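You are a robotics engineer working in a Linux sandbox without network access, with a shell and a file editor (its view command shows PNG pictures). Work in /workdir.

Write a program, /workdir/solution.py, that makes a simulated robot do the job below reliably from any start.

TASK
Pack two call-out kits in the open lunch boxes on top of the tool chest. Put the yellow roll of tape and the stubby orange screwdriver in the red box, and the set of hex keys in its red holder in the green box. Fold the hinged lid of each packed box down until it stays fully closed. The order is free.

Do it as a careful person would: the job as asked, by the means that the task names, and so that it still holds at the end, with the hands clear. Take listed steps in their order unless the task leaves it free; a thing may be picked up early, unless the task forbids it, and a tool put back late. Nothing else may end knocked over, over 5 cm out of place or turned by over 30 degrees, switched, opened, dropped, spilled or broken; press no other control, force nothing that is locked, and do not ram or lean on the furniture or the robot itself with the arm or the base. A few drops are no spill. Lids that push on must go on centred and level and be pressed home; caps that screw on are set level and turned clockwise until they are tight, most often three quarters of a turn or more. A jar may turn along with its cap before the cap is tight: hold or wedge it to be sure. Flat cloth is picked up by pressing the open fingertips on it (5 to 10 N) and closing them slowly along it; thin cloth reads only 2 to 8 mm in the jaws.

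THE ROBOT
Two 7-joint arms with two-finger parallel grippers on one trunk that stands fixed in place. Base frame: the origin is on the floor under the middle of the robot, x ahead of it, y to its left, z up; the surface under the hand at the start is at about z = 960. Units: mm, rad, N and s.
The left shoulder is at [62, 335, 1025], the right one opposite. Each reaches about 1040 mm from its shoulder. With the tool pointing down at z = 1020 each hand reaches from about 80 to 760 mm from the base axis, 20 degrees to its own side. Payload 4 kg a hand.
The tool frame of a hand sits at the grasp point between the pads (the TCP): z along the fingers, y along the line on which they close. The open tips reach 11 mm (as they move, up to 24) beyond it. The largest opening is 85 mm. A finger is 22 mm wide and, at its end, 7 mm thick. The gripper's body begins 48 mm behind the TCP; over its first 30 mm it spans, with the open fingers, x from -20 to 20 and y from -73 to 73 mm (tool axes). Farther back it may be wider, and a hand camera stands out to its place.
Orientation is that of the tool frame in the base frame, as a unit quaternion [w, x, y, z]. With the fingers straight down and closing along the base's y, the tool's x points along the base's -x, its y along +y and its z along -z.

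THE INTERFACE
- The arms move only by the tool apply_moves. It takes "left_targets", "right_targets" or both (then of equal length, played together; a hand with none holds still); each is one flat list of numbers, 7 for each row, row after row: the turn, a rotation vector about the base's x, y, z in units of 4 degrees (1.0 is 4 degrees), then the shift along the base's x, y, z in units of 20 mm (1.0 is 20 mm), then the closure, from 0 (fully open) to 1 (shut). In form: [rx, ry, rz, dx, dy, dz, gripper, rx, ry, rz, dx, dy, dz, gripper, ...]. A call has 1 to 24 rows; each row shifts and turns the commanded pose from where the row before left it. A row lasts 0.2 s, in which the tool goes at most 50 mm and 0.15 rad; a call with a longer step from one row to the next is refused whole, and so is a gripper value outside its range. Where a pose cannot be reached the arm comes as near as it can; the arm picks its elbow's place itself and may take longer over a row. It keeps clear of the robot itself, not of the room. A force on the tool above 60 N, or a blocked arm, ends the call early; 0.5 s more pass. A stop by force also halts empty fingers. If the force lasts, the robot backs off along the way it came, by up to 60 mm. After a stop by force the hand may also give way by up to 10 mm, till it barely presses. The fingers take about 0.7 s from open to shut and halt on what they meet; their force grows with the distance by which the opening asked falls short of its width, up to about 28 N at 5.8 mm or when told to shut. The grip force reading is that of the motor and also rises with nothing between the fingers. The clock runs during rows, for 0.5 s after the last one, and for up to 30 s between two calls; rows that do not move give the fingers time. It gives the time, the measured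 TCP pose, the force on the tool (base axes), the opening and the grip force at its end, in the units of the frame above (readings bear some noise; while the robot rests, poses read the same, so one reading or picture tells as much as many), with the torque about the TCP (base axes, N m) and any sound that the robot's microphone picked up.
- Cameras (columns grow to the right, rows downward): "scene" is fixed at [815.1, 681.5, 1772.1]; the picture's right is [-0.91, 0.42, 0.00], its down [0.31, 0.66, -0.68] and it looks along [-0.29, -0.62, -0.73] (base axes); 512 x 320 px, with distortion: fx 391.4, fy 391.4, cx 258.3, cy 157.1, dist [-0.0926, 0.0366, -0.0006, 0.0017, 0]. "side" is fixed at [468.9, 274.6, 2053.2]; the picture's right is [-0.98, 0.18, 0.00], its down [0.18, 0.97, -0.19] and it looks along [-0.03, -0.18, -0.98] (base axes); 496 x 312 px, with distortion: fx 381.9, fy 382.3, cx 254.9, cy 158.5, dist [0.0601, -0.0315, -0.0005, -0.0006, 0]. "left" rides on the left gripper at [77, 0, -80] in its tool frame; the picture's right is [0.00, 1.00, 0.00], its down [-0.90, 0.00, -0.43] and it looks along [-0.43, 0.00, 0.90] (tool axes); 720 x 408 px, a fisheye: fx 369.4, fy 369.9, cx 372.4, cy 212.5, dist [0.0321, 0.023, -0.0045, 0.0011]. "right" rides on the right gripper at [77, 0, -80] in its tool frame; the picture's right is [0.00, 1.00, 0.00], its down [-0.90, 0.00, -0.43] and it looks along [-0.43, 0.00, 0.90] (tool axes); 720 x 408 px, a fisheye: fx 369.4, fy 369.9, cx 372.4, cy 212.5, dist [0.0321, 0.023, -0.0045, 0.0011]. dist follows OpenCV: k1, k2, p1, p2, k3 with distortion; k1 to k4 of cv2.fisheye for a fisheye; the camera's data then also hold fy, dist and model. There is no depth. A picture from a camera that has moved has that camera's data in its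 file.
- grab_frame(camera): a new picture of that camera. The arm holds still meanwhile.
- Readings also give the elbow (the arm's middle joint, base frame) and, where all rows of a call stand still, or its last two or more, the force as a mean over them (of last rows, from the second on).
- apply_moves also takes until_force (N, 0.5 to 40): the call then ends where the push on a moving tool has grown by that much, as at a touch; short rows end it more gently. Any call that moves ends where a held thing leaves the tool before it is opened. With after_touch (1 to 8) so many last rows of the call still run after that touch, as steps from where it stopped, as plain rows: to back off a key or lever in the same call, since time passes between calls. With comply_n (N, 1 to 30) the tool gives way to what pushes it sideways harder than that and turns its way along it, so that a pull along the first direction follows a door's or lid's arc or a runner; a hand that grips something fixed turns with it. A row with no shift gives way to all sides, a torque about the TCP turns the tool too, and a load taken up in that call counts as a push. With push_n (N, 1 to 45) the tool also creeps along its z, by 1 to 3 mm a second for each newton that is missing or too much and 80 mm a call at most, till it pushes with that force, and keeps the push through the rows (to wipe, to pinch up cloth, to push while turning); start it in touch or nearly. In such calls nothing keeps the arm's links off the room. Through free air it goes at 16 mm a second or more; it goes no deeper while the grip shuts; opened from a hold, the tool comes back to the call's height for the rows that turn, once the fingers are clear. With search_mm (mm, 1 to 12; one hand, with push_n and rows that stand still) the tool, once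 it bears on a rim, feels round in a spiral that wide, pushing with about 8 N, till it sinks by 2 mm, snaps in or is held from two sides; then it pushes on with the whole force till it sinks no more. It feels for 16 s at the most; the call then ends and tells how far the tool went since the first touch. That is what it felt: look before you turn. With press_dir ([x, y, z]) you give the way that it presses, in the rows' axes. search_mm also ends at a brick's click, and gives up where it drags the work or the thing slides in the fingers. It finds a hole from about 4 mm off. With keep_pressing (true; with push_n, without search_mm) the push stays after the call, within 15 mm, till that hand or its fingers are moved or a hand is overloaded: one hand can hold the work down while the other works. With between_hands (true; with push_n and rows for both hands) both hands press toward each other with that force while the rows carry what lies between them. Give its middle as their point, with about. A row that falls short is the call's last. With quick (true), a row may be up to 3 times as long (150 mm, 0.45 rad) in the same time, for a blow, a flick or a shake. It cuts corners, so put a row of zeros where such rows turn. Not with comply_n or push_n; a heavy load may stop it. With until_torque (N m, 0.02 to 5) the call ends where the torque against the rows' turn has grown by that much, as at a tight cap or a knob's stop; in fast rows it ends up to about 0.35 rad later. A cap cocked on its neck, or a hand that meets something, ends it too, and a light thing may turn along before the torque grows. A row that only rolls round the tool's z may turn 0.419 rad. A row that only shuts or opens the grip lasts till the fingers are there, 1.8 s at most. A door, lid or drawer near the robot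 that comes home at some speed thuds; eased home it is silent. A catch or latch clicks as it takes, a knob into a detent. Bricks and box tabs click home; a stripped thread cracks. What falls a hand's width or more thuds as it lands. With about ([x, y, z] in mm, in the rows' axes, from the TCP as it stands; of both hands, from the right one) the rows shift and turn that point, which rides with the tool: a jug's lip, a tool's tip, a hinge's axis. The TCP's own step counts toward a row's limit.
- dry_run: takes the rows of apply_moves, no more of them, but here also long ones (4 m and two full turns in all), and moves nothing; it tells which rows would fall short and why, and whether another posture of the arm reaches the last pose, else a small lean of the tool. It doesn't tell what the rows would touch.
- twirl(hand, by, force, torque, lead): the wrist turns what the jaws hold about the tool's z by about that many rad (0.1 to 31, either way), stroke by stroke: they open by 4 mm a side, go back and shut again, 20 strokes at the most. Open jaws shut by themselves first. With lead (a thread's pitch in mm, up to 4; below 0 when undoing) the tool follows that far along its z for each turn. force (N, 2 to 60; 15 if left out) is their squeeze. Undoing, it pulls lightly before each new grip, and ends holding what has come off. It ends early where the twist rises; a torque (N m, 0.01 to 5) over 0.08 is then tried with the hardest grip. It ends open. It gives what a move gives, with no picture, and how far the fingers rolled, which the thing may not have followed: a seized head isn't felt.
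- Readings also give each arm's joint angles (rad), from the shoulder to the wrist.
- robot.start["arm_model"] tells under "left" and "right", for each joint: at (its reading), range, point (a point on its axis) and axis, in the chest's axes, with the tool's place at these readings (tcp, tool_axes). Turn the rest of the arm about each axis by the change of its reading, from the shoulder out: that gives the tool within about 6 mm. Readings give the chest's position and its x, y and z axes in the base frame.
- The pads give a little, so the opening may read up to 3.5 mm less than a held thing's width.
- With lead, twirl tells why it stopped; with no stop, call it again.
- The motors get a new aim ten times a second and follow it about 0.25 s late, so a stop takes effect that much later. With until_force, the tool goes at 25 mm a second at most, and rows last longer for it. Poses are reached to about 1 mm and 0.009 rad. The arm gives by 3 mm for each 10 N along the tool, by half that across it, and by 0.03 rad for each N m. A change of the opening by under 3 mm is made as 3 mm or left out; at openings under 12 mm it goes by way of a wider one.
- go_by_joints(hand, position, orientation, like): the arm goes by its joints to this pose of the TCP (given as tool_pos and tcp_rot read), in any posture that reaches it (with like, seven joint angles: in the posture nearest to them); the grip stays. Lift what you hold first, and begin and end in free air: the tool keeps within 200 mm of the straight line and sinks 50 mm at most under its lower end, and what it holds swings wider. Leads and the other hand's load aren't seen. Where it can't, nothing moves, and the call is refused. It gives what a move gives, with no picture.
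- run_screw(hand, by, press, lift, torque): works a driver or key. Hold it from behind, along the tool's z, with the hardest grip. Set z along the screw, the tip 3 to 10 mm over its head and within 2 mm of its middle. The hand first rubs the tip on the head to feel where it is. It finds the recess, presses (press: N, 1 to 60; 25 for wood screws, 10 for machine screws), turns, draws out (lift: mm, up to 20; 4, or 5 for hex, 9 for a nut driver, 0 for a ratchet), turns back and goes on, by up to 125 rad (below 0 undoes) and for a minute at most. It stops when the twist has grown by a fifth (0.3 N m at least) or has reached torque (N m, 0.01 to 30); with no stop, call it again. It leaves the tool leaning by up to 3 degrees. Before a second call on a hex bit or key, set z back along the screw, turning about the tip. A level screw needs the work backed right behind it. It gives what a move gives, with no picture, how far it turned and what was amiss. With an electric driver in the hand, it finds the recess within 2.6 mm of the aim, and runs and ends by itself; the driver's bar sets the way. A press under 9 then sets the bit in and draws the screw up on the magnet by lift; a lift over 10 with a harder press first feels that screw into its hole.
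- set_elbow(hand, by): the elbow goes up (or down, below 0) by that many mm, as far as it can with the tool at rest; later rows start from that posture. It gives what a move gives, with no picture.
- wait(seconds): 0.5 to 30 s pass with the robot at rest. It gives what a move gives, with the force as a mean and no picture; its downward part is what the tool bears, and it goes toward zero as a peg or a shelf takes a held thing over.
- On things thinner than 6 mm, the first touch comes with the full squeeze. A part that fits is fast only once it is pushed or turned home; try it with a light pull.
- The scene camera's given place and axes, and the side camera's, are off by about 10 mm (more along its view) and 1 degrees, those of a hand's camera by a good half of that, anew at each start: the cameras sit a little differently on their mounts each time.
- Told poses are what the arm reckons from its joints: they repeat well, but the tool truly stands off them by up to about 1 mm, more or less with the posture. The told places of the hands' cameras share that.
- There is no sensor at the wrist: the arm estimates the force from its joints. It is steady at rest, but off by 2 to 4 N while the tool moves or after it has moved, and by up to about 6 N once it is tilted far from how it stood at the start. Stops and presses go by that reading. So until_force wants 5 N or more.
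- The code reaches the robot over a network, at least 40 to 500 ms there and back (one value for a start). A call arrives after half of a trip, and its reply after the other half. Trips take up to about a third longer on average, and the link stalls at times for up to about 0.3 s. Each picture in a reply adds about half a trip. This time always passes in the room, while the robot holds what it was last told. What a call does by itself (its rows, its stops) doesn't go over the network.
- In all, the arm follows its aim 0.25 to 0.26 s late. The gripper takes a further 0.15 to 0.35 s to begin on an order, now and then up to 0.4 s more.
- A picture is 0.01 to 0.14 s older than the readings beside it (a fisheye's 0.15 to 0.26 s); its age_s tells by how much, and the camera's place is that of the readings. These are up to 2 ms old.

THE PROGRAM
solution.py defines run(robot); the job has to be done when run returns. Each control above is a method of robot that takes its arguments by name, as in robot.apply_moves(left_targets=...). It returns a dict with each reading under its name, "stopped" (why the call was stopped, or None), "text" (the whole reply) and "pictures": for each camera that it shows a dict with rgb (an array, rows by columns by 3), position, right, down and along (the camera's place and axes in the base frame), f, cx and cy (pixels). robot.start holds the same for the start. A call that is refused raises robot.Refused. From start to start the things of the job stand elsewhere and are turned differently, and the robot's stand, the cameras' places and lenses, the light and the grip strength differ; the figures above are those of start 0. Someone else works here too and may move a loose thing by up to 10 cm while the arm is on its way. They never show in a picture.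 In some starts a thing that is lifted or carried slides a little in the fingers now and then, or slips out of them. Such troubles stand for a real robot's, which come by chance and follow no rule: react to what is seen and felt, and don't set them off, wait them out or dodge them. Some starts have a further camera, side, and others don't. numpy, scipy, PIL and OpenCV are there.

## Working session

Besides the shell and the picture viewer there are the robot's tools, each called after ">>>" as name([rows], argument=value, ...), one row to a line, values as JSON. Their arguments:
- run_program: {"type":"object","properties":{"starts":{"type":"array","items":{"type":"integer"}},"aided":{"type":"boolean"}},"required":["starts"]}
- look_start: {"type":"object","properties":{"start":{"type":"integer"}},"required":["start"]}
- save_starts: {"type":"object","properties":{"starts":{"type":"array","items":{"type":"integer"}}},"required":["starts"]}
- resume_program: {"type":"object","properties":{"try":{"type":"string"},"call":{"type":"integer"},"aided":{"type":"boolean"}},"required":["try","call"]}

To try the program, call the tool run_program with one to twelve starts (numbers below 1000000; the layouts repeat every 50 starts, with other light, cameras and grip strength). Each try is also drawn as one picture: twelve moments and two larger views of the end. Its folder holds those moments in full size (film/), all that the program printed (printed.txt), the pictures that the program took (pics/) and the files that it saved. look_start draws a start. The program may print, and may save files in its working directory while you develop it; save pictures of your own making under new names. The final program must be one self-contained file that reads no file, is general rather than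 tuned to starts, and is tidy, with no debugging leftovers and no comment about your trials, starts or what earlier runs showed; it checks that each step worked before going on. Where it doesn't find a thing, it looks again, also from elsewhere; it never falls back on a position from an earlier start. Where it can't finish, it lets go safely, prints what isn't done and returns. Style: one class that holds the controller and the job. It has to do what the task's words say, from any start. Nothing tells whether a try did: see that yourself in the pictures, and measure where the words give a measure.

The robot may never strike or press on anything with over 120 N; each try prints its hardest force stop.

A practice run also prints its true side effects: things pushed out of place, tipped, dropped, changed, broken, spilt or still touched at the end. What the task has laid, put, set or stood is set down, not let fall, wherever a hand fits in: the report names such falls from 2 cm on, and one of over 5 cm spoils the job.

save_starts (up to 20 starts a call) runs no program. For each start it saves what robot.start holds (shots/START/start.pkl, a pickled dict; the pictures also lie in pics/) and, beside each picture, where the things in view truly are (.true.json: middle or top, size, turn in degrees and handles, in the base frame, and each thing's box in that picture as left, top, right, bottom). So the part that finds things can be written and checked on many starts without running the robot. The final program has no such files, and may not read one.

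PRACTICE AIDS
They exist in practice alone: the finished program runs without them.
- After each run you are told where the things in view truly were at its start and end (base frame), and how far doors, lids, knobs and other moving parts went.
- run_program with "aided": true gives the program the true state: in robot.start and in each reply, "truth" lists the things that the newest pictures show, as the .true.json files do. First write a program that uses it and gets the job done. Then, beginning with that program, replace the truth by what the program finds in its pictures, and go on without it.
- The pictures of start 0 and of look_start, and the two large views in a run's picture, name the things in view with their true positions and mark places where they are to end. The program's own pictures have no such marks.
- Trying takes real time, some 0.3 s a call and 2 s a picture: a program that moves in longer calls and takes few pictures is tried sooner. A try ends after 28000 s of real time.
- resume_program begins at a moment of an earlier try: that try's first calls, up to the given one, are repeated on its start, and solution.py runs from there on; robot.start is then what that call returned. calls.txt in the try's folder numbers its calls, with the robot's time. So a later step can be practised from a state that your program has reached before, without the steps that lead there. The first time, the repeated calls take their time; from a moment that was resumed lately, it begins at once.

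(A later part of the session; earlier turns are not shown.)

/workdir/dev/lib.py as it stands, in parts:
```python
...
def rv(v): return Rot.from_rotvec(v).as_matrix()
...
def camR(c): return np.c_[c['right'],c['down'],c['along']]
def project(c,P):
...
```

```bash
cd /workdir/dev; cat ../runs/008*/printed.txt; cat > fitbox.py <<'E'
from lib import *
import glob,sys
from scipy.optimize import least_squares
from scipy.ndimage import map_coordinates
np.set_printoptions(precision=2,suppress=True,linewidth=170)
Z=960.
def ring(a,b,r,z,n=5):
    t=np.linspace(0,np.pi/2,n); P=[]
    for k,(sx,sy) in enumerate(((1,1),(-1,1),(-1,-1),(1,-1))):
        u=t+k*np.pi/2; P.append(np.c_[sx*(a-r)+r*np.cos(u),sy*(b-r)+r*np.sin(u),z+0*u])
    return np.vstack(P)
S0=dict(a=105,b=69,r=22,bi=3,bi0=8,h=43,hy=71,hz=44,la=105,lb=69,l0=0,l1=28,li1=2,l2=38,li2=7,l3=44,li3=18,ang=105)
def parts(s):
    s=dict(zip(S0,s)); a,b,r=s['a'],s['b'],s['r']
    base=np.vstack([ring(a,b,r,s['h']),ring(a-s['bi'],b-s['bi'],r-s['bi'],7),ring(a-s['bi0'],b-s['bi0'],r-s['bi0'],0)])
    a,b=s['la'],s['lb']
    lid=np.vstack([ring(a,b,r,s['l0'])]+[ring(a-s[f'li{k}'],b-s[f'li{k}'],max(r-s[f'li{k}'],3),s[f'l{k}']) for k in (1,2,3)])
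    lid=(lid-[0,s['hy'],0])@rv([-np.radians(105),0,0]).T+[0,s['hy'],s['hz']]
    return [base,lid]
def place(P,q): return P@rv([0,0,q[2]]).T+[q[0],q[1],Z]
def fixed(c,x):
    c=dict(c); R=camR(c); c['position']=c['position']+R@x[:3]; R=R@rv(x[3:]/1000); c['right'],c['down'],c['along']=R.T; return c
def chroma(c,col):
    im=cv2.GaussianBlur(c['rgb'].astype(np.float32),(0,0),0.6); R,G,B=im.transpose(2,0,1); V=im.max(2)
    if col=='red': d=R-np.maximum(G,B); return d,(d>0.22*V+6)&(np.abs(G-B)<0.45*d)
    d=G-np.maximum(R,B); return d,d>0.13*V+5
def outline(c,PP):
    C=c['position']; flat=[((P[:,:2]-C[:2])/(C[2]-P[:,2:])*400).astype(np.float32) for P in PP]
    hull=[cv2.convexHull(f,returnPoints=False)[:,0] for f in flat]; out=[]; off=np.cumsum([0]+[len(P) for P in PP])
    for k,(P,f,h) in enumerate(zip(PP,flat,hull)):
        for i,j in zip(h,np.roll(h,-1)):
            n=int(np.linalg.norm(f[i]-f[j])/6+0.7)
            for t in (np.arange(n)+0.5)/max(n,1):
                m=f[i]*(1-t)+f[j]*t; w=t*(C[2]-P[i,2])/((1-t)*(C[2]-P[j,2])+t*(C[2]-P[i,2]))
                if all(cv2.pointPolygonTest(flat[o][hull[o]],(float(m[0]),float(m[1])),True)<-8 for o in range(len(PP)) if o!=k): out.append((i+off[k],j+off[k],w))
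    return np.array(out)
def measure(c,col,PP,W):
    o=outline(c,PP); P=np.vstack(PP); I,J,w=o[:,0].astype(int),o[:,1].astype(int),o[:,2:]
    X=P[I]*(1-w)+P[J]*w; uv=project(c,X); t=project(c,X+0.01*(P[J]-P[I]))-uv; t/=np.linalg.norm(t,axis=1)[:,None]
    n=np.c_[-t[:,1],t[:,0]]
    s=np.arange(-W-3,W+3.1,0.5); g=uv[:,None]+s[None,:,None]*n[:,None]
    d,m=chroma(c,col); H,Wd=d.shape
    D=map_coordinates(d,[g[...,1],g[...,0]],order=1); M=map_coordinates(m.astype(float),[g[...,1],g[...,0]],order=1)
    inside=(g[...,0]>0)&(g[...,0]<Wd-1)&(g[...,1]>0)&(g[...,1]<H-1)
    grad=(D[:,4:-8]-D[:,8:-4])*((M[:,:-12]>0.5)&(M[:,12:]<0.5)&inside[:,:-12]&inside[:,12:]); sc=s[6:-6]
    k=(grad*np.exp(-0.5*(sc/W)**2)).argmax(1); ok=grad.max(1)>8
    wt=np.maximum(grad-0.5*grad[np.arange(len(k)),k][:,None],0)*(np.abs(sc-sc[k][:,None])<2.6); e=(wt*sc).sum(1)/np.maximum(wt.sum(1),1e-6)
    return I[ok],J[ok],w[ok],(uv+e[:,None]*n)[ok],n[ok]
def load(f):
    D=pickle.load(open(f,'rb')); V=[(h,D['start']['pictures'][h]) for h in ('left','right')]+[(s['cam'],s['pic']) for s in D['shots']]
    T=[t for t in D['truth'] if t['name']=='lunch box']; T.sort(key=lambda t:-t['centre'][1])
    return V,np.array([[*t['centre'][:2],np.radians(t['yaw'])] for t in T]),D
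if __name__=='__main__':
    runs=[load(f) for f in sorted(glob.glob('../runs/00[78]*/survey.pkl'))]
    s=np.array(list(S0.values()),float); X=[np.r_[np.zeros(12),r[1].ravel()] for r in runs]
    def cam(h,c,x): return fixed(c,x[:6] if h=='left' else x[6:12])
    def res(s,x,V,M):
        P=np.vstack(parts(s)); out=[]
        for v,b,(I,J,w,uv,n) in M:
            Q=place(P,x[12+3*b:15+3*b]); out.append(((project(cam(*V[v],x),Q[I]*(1-w)+Q[J]*w)-uv)*n).sum(1))
        return np.concatenate(out)
    for it,W in enumerate((14,8,5,4,3,3)):
        Ms=[]
        for r,x in zip(runs,X):
            V=r[0]; M=[]
            for v in range(len(V)):
                for b,col in enumerate(('red','green')):
                    m=measure(cam(*V[v],x),col,[place(P,x[12+3*b:15+3*b]) for P in parts(s)],W)
                    if len(m[0]): M.append((v,b,m))
            Ms.append(M)
        for inner in range(2):
            n=len(s); N=n+18*len(runs); H=np.zeros((N,N)); g=np.zeros(N); rs=[]
            for k,(r,x,M) in enumerate(zip(runs,X,Ms)):
                f=lambda y:res(y[:n],y[n:],r[0],M); y=np.r_[s,x]; r0=f(y); Jm=np.stack([(f(y+1e-3*e)-r0)/1e-3 for e in np.eye(len(y))],1)
                w=1/(1+(r0/(W/5))**2); idx=np.r_[np.arange(n),n+18*k+np.arange(18)]
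                H[np.ix_(idx,idx)]+=Jm.T@(Jm*w[:,None]); g[idx]+=Jm.T@(w*r0); rs.append(r0)
            pr=np.r_[np.full(n,1/3.**2 if it else 100),np.tile(np.r_[[1/5.**2]*3,[1/10.**2]*3,[1/5.**2]*3,[1/10.**2]*3,np.zeros(6)],len(runs))]
            pr[0]=pr[5]=pr[7]=1e4
            d=-np.linalg.solve(H+np.diag(pr),g+pr*np.r_[s-list(S0.values()),np.concatenate(X)])
            s=s+d[:n]; X=[x+d[n+18*k:n+18*k+18] for k,x in enumerate(X)]
        r=np.concatenate(rs); print(W,len(r),np.median(np.abs(r)),np.median(r),dict(zip(S0,s.round(1).tolist())))
    for r,x in zip(runs,X): print(x[:12],(x[12:]-r[1].ravel())*[1,1,57.3,1,1,57.3])
    pickle.dump((s,X),open('boxfit.pkl','wb'))
    ims=[]
    for k in (3,9):
      for h,c in runs[k][0][2:]:
        c=cam(h,c,X[k]); im=c['rgb'][:,:,::-1].copy()
        for b in (0,1):
            PP=[place(P,X[k][12+3*b:15+3*b]) for P in parts(s)]; o=outline(c,PP); P=np.vstack(PP)
            for u in project(c,P[o[:,0].astype(int)]*(1-o[:,2:])+P[o[:,1].astype(int)]*o[:,2:]): cv2.circle(im,tuple(np.round(u*16).astype(int)),12,(0,255,255),-1,cv2.LINE_AA,4)
        ims.append(im)
    cv2.imwrite('/tmp/a.png',np.vstack([np.hstack(ims[i:i+3]) for i in (0,3,6,9)]))
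E
time python3 fitbox.py
```

```text
14 24046 0.9035949255839437 0.29905466909469586 {'a': 104.9, 'b': 67.8, 'r': 24.6, 'bi': 4.3, 'bi0': 8.2, 'h': 42.9, 'hy': 70.0, 'hz': 44.1, 'la': 104.2, 'lb': 69.1, 'l0': 2.8, 'l1': 27.6, 'li1': 2.6, 'l2': 34.4, 'li2': 8.3, 'l3': 37.0, 'li3': 19.5, 'ang': 105.0}
8 24506 0.45353468715913947 0.038516688218719876 {'a': 105.0, 'b': 69.7, 'r': 26.6, 'bi': 5.4, 'bi0': 9.6, 'h': 43.0, 'hy': 71.8, 'hz': 44.0, 'la': 105.3, 'lb': 69.8, 'l0': -0.1, 'l1': 22.5, 'li1': 3.3, 'l2': 27.1, 'li2': 8.1, 'l3': 29.6, 'li3': 16.7, 'ang': 105.0}
5 23945 0.4152659830129248 0.0028091478862298375 {'a': 105.0, 'b': 69.8, 'r': 26.6, 'bi': 5.5, 'bi0': 9.9, 'h': 43.0, 'hy': 71.8, 'hz': 44.0, 'la': 105.4, 'lb': 69.9, 'l0': -0.3, 'l1': 22.3, 'li1': 3.4, 'l2': 26.4, 'li2': 7.7, 'l3': 29.3, 'li3': 16.7, 'ang': 105.0}
4 23866 0.4055669948098532 -0.002598419770281524 {'a': 105.0, 'b': 69.8, 'r': 26.6, 'bi': 5.5, 'bi0': 9.9, 'h': 43.0, 'hy': 71.8, 'hz': 44.0, 'la': 105.3, 'lb': 69.9, 'l0': -0.3, 'l1': 22.3, 'li1': 3.3, 'l2': 26.3, 'li2': 7.5, 'l3': 29.4, 'li3': 17.0, 'ang': 105.0}
3 23770 0.39808397953218355 -0.00571408189350474 {'a': 105.0, 'b': 69.8, 'r': 26.5, 'bi': 5.5, 'bi0': 9.9, 'h': 43.0, 'hy': 71.8, 'hz': 44.0, 'la': 105.3, 'lb': 69.9, 'l0': -0.3, 'l1': 22.4, 'li1': 3.4, 'l2': 26.3, 'li2': 7.5, 'l3': 29.4, 'li3': 17.1, 'ang': 105.0}
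3 23776 0.39460782781646253 -0.007003087990206172 {'a': 105.0, 'b': 69.8, 'r': 26.5, 'bi': 5.5, 'bi0': 9.8, 'h': 43.0, 'hy': 71.8, 'hz': 44.0, 'la': 105.3, 'lb': 69.9, 'l0': -0.3, 'l1': 22.3, 'li1': 3.4, 'l2': 26.3, 'li2': 7.5, 'l3': 29.4, 'li3': 17.2, 'ang': 105.0}
[  1.72  -0.31   5.48  -3.11   1.31   9.3   -3.98  -3.92  -0.55   3.25  11.21 -10.2 ] [0.78 0.07 0.03 0.7  0.39 0.34]
[ -0.95  -3.21  17.42   4.05  -0.47   4.45   0.37   6.64  12.29 -11.11  11.37  -8.92] [-1.08  0.21 -0.19 -0.28  1.45 -0.34]
[-2.97  3.16  0.31  9.35  1.86 -9.25 -2.43 -2.82  6.39 -9.28 -1.37 -5.07] [-1.85  0.66  0.13  0.98 -0.06 -0.03]
[ -0.98   4.12   0.78   1.98   4.57 -10.5   -2.     6.08   3.31 -11.51   5.76  -1.35] [ 0.63  0.09  0.18  0.83  0.24 -0.3 ]
[  1.99   6.22  -3.82   1.07  -1.5  -10.37   4.44   1.4   -4.24   6.12  -5.14  -4.46] [-0.73  0.77  0.2  -0.29 -0.09 -0.35]
[-5.42 -2.12  7.05 -4.21 -2.97 -3.78 -3.34 -4.17  6.52 -6.09 -5.01 -4.13] [-0.9  -0.64  0.01  0.57 -0.67  0.  ]
[ 6.9  -6.18  4.28  4.21 -3.13 -0.13  1.25 -2.31  5.4   4.27  5.45 -9.02] [ 0.83 -0.35 -0.08  0.22  0.08 -0.36]
[-1.48 -1.04 -2.07 -3.19 -3.   -1.98 -2.36 -2.84 11.76 -9.18  2.72  7.13] [-0.29  0.63  0.02  0.15  0.5   0.07]
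[-4.29  3.09  0.71  3.86 13.12 -9.58  2.09  2.32 -0.46 -5.58 -2.18 -3.38] [-0.1  -0.76  0.66  1.44 -0.95  0.13]
[-1.65  2.11 -2.95 -4.43 -3.98  3.94  4.85 -4.86  4.38 -5.39  4.6   7.  ] [-0.93  1.07  0.18  0.07  0.45  0.28]
[-0.61 -3.42 -4.42  0.21 -9.22  6.65  0.78  3.9  -0.46  3.12 -1.62  3.92] [-0.27 -1.11 -0.22 -0.78 -0.62 -0.14]
real	0m31.838s
user	0m38.118s
sys	0m2.272s
```

View /tmp/a.png

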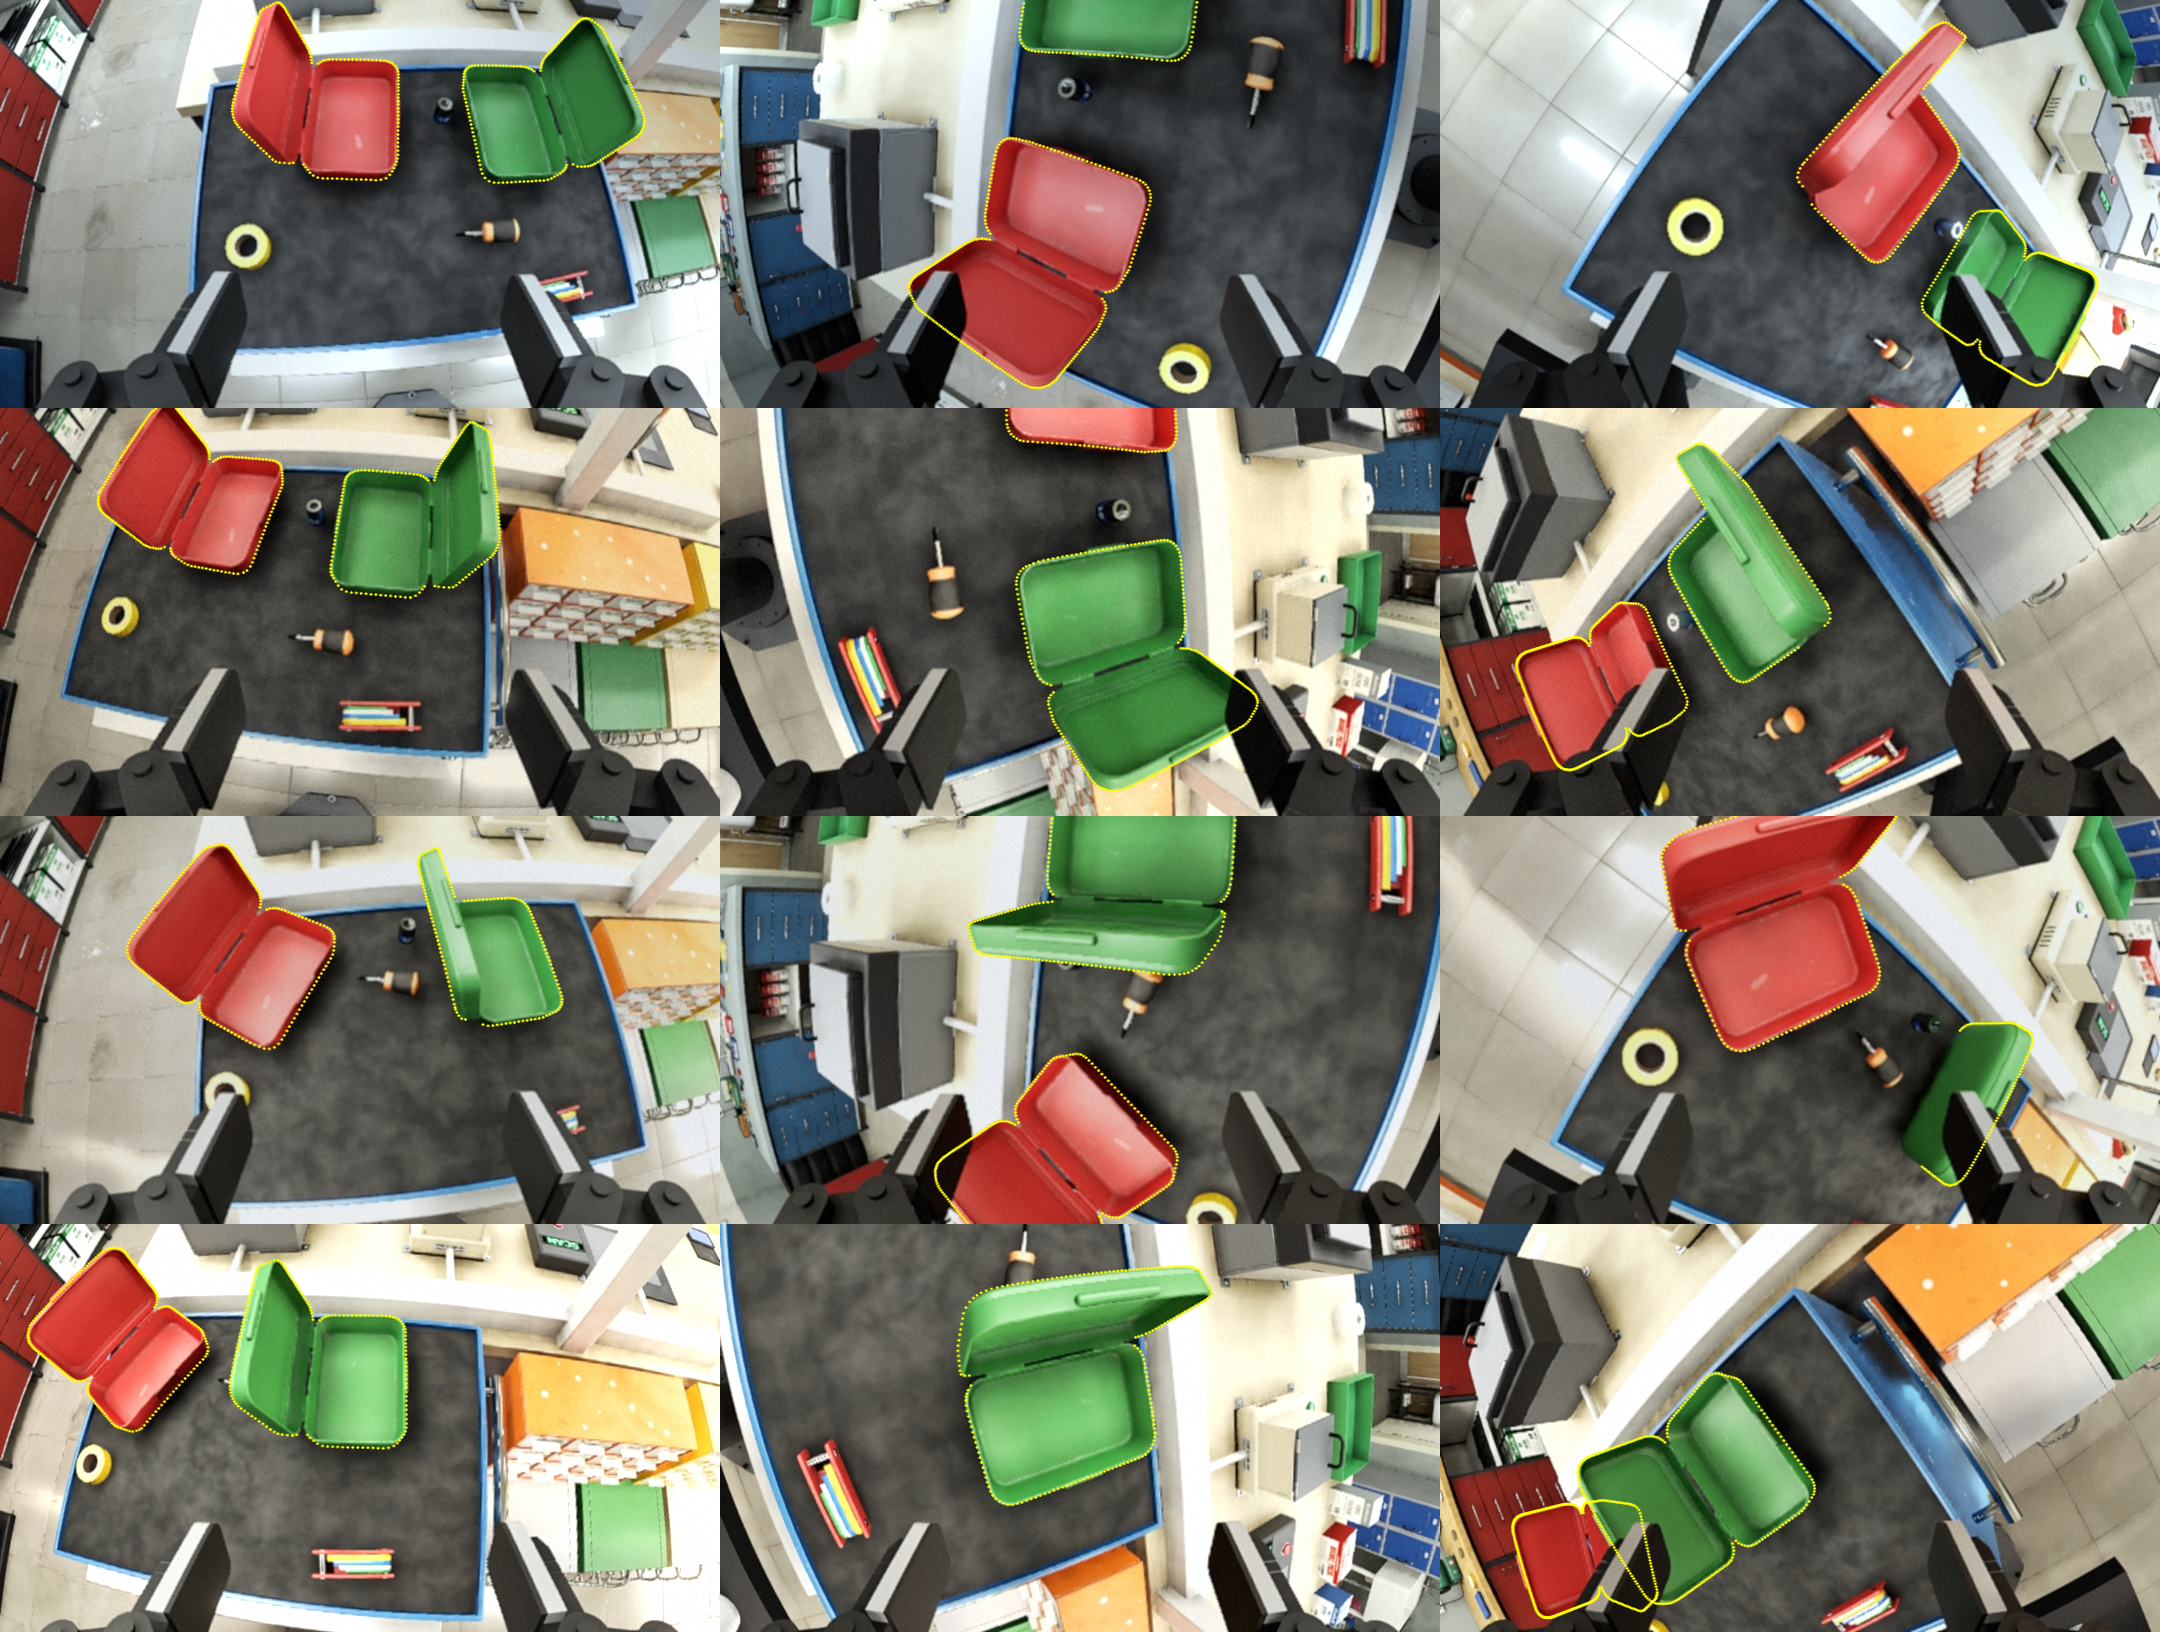

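```bash
cd /workdir/dev; cat > maps.py <<'E'
from fitbox import *
runs=[load(f) for f in sorted(glob.glob('../runs/00[78]*/survey.pkl'))]
s,X=pickle.load(open('boxfit.pkl','rb'))
def views(k): return [fixed(c,X[k][:6] if h=='left' else X[k][6:12]) for h,c in runs[k][0]]
def sample(c,P):
    uv=project(c,P.reshape(-1,3)).astype(np.float32).reshape(*P.shape[:2],2)
    return cv2.remap(c['rgb'],uv[...,0],uv[...,1],cv2.INTER_CUBIC)
if __name__=='__main__':
    k=5 # start 55, nominal chest
    ims=[]
    # rim profile: cross-sections from views at several heights
    for name,line,pos in (('near',lambda u,t,z:np.stack([u,t,z],-1),(np.arange(350,420,.25),np.linspace(-150,-50,20))),('far',lambda u,t,z:np.stack([u,t,z],-1),(np.arange(790,860,.25),np.linspace(-50,20,20))),
        ('left',lambda u,t,z:np.stack([t,u,z],-1),(np.arange(310,380,.25),np.linspace(400,450,20))),('right',lambda u,t,z:np.stack([t,u,z],-1),(np.arange(-380,-310,.25),np.linspace(400,500,20)))):
        col=[]
        for z in (965,972,979):
            for c in views(k):
                u,t=np.meshgrid(*pos); im=sample(c,line(u,t,z+0*u)).mean(0); col.append(np.tile(im[None],(14,1,1)))
            col.append(np.full((6,280,3),255))
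        im=np.vstack(col).astype(np.uint8)[:,:,::-1].copy(); im[:,::40]=im[:,::40]//2+(0,100,100)
        cv2.putText(im,f'{name} {pos[0][0]}',(2,12),0,0.4,(0,0,255)); ims.append(im)
    top=cv2.resize(np.hstack(ims),None,fx=1.6,fy=1.6)
    y,x=np.meshgrid(np.arange(700,-700,-1.),np.arange(1200,300,-1.))
    M=[]
    for v,z in ((2,1000),(5,1000)):
        im=sample(views(k)[v],np.stack([x,y,z+0*x],-1))[:,:,::-1].copy(); im[::100]=255; im[:,::100]=255; M.append(cv2.resize(im,(896,576),interpolation=cv2.INTER_AREA))
    cv2.imwrite('/tmp/a.png',np.vstack([top,np.hstack(M)]))
E
python3 maps.py
```

```text
(no output)
```

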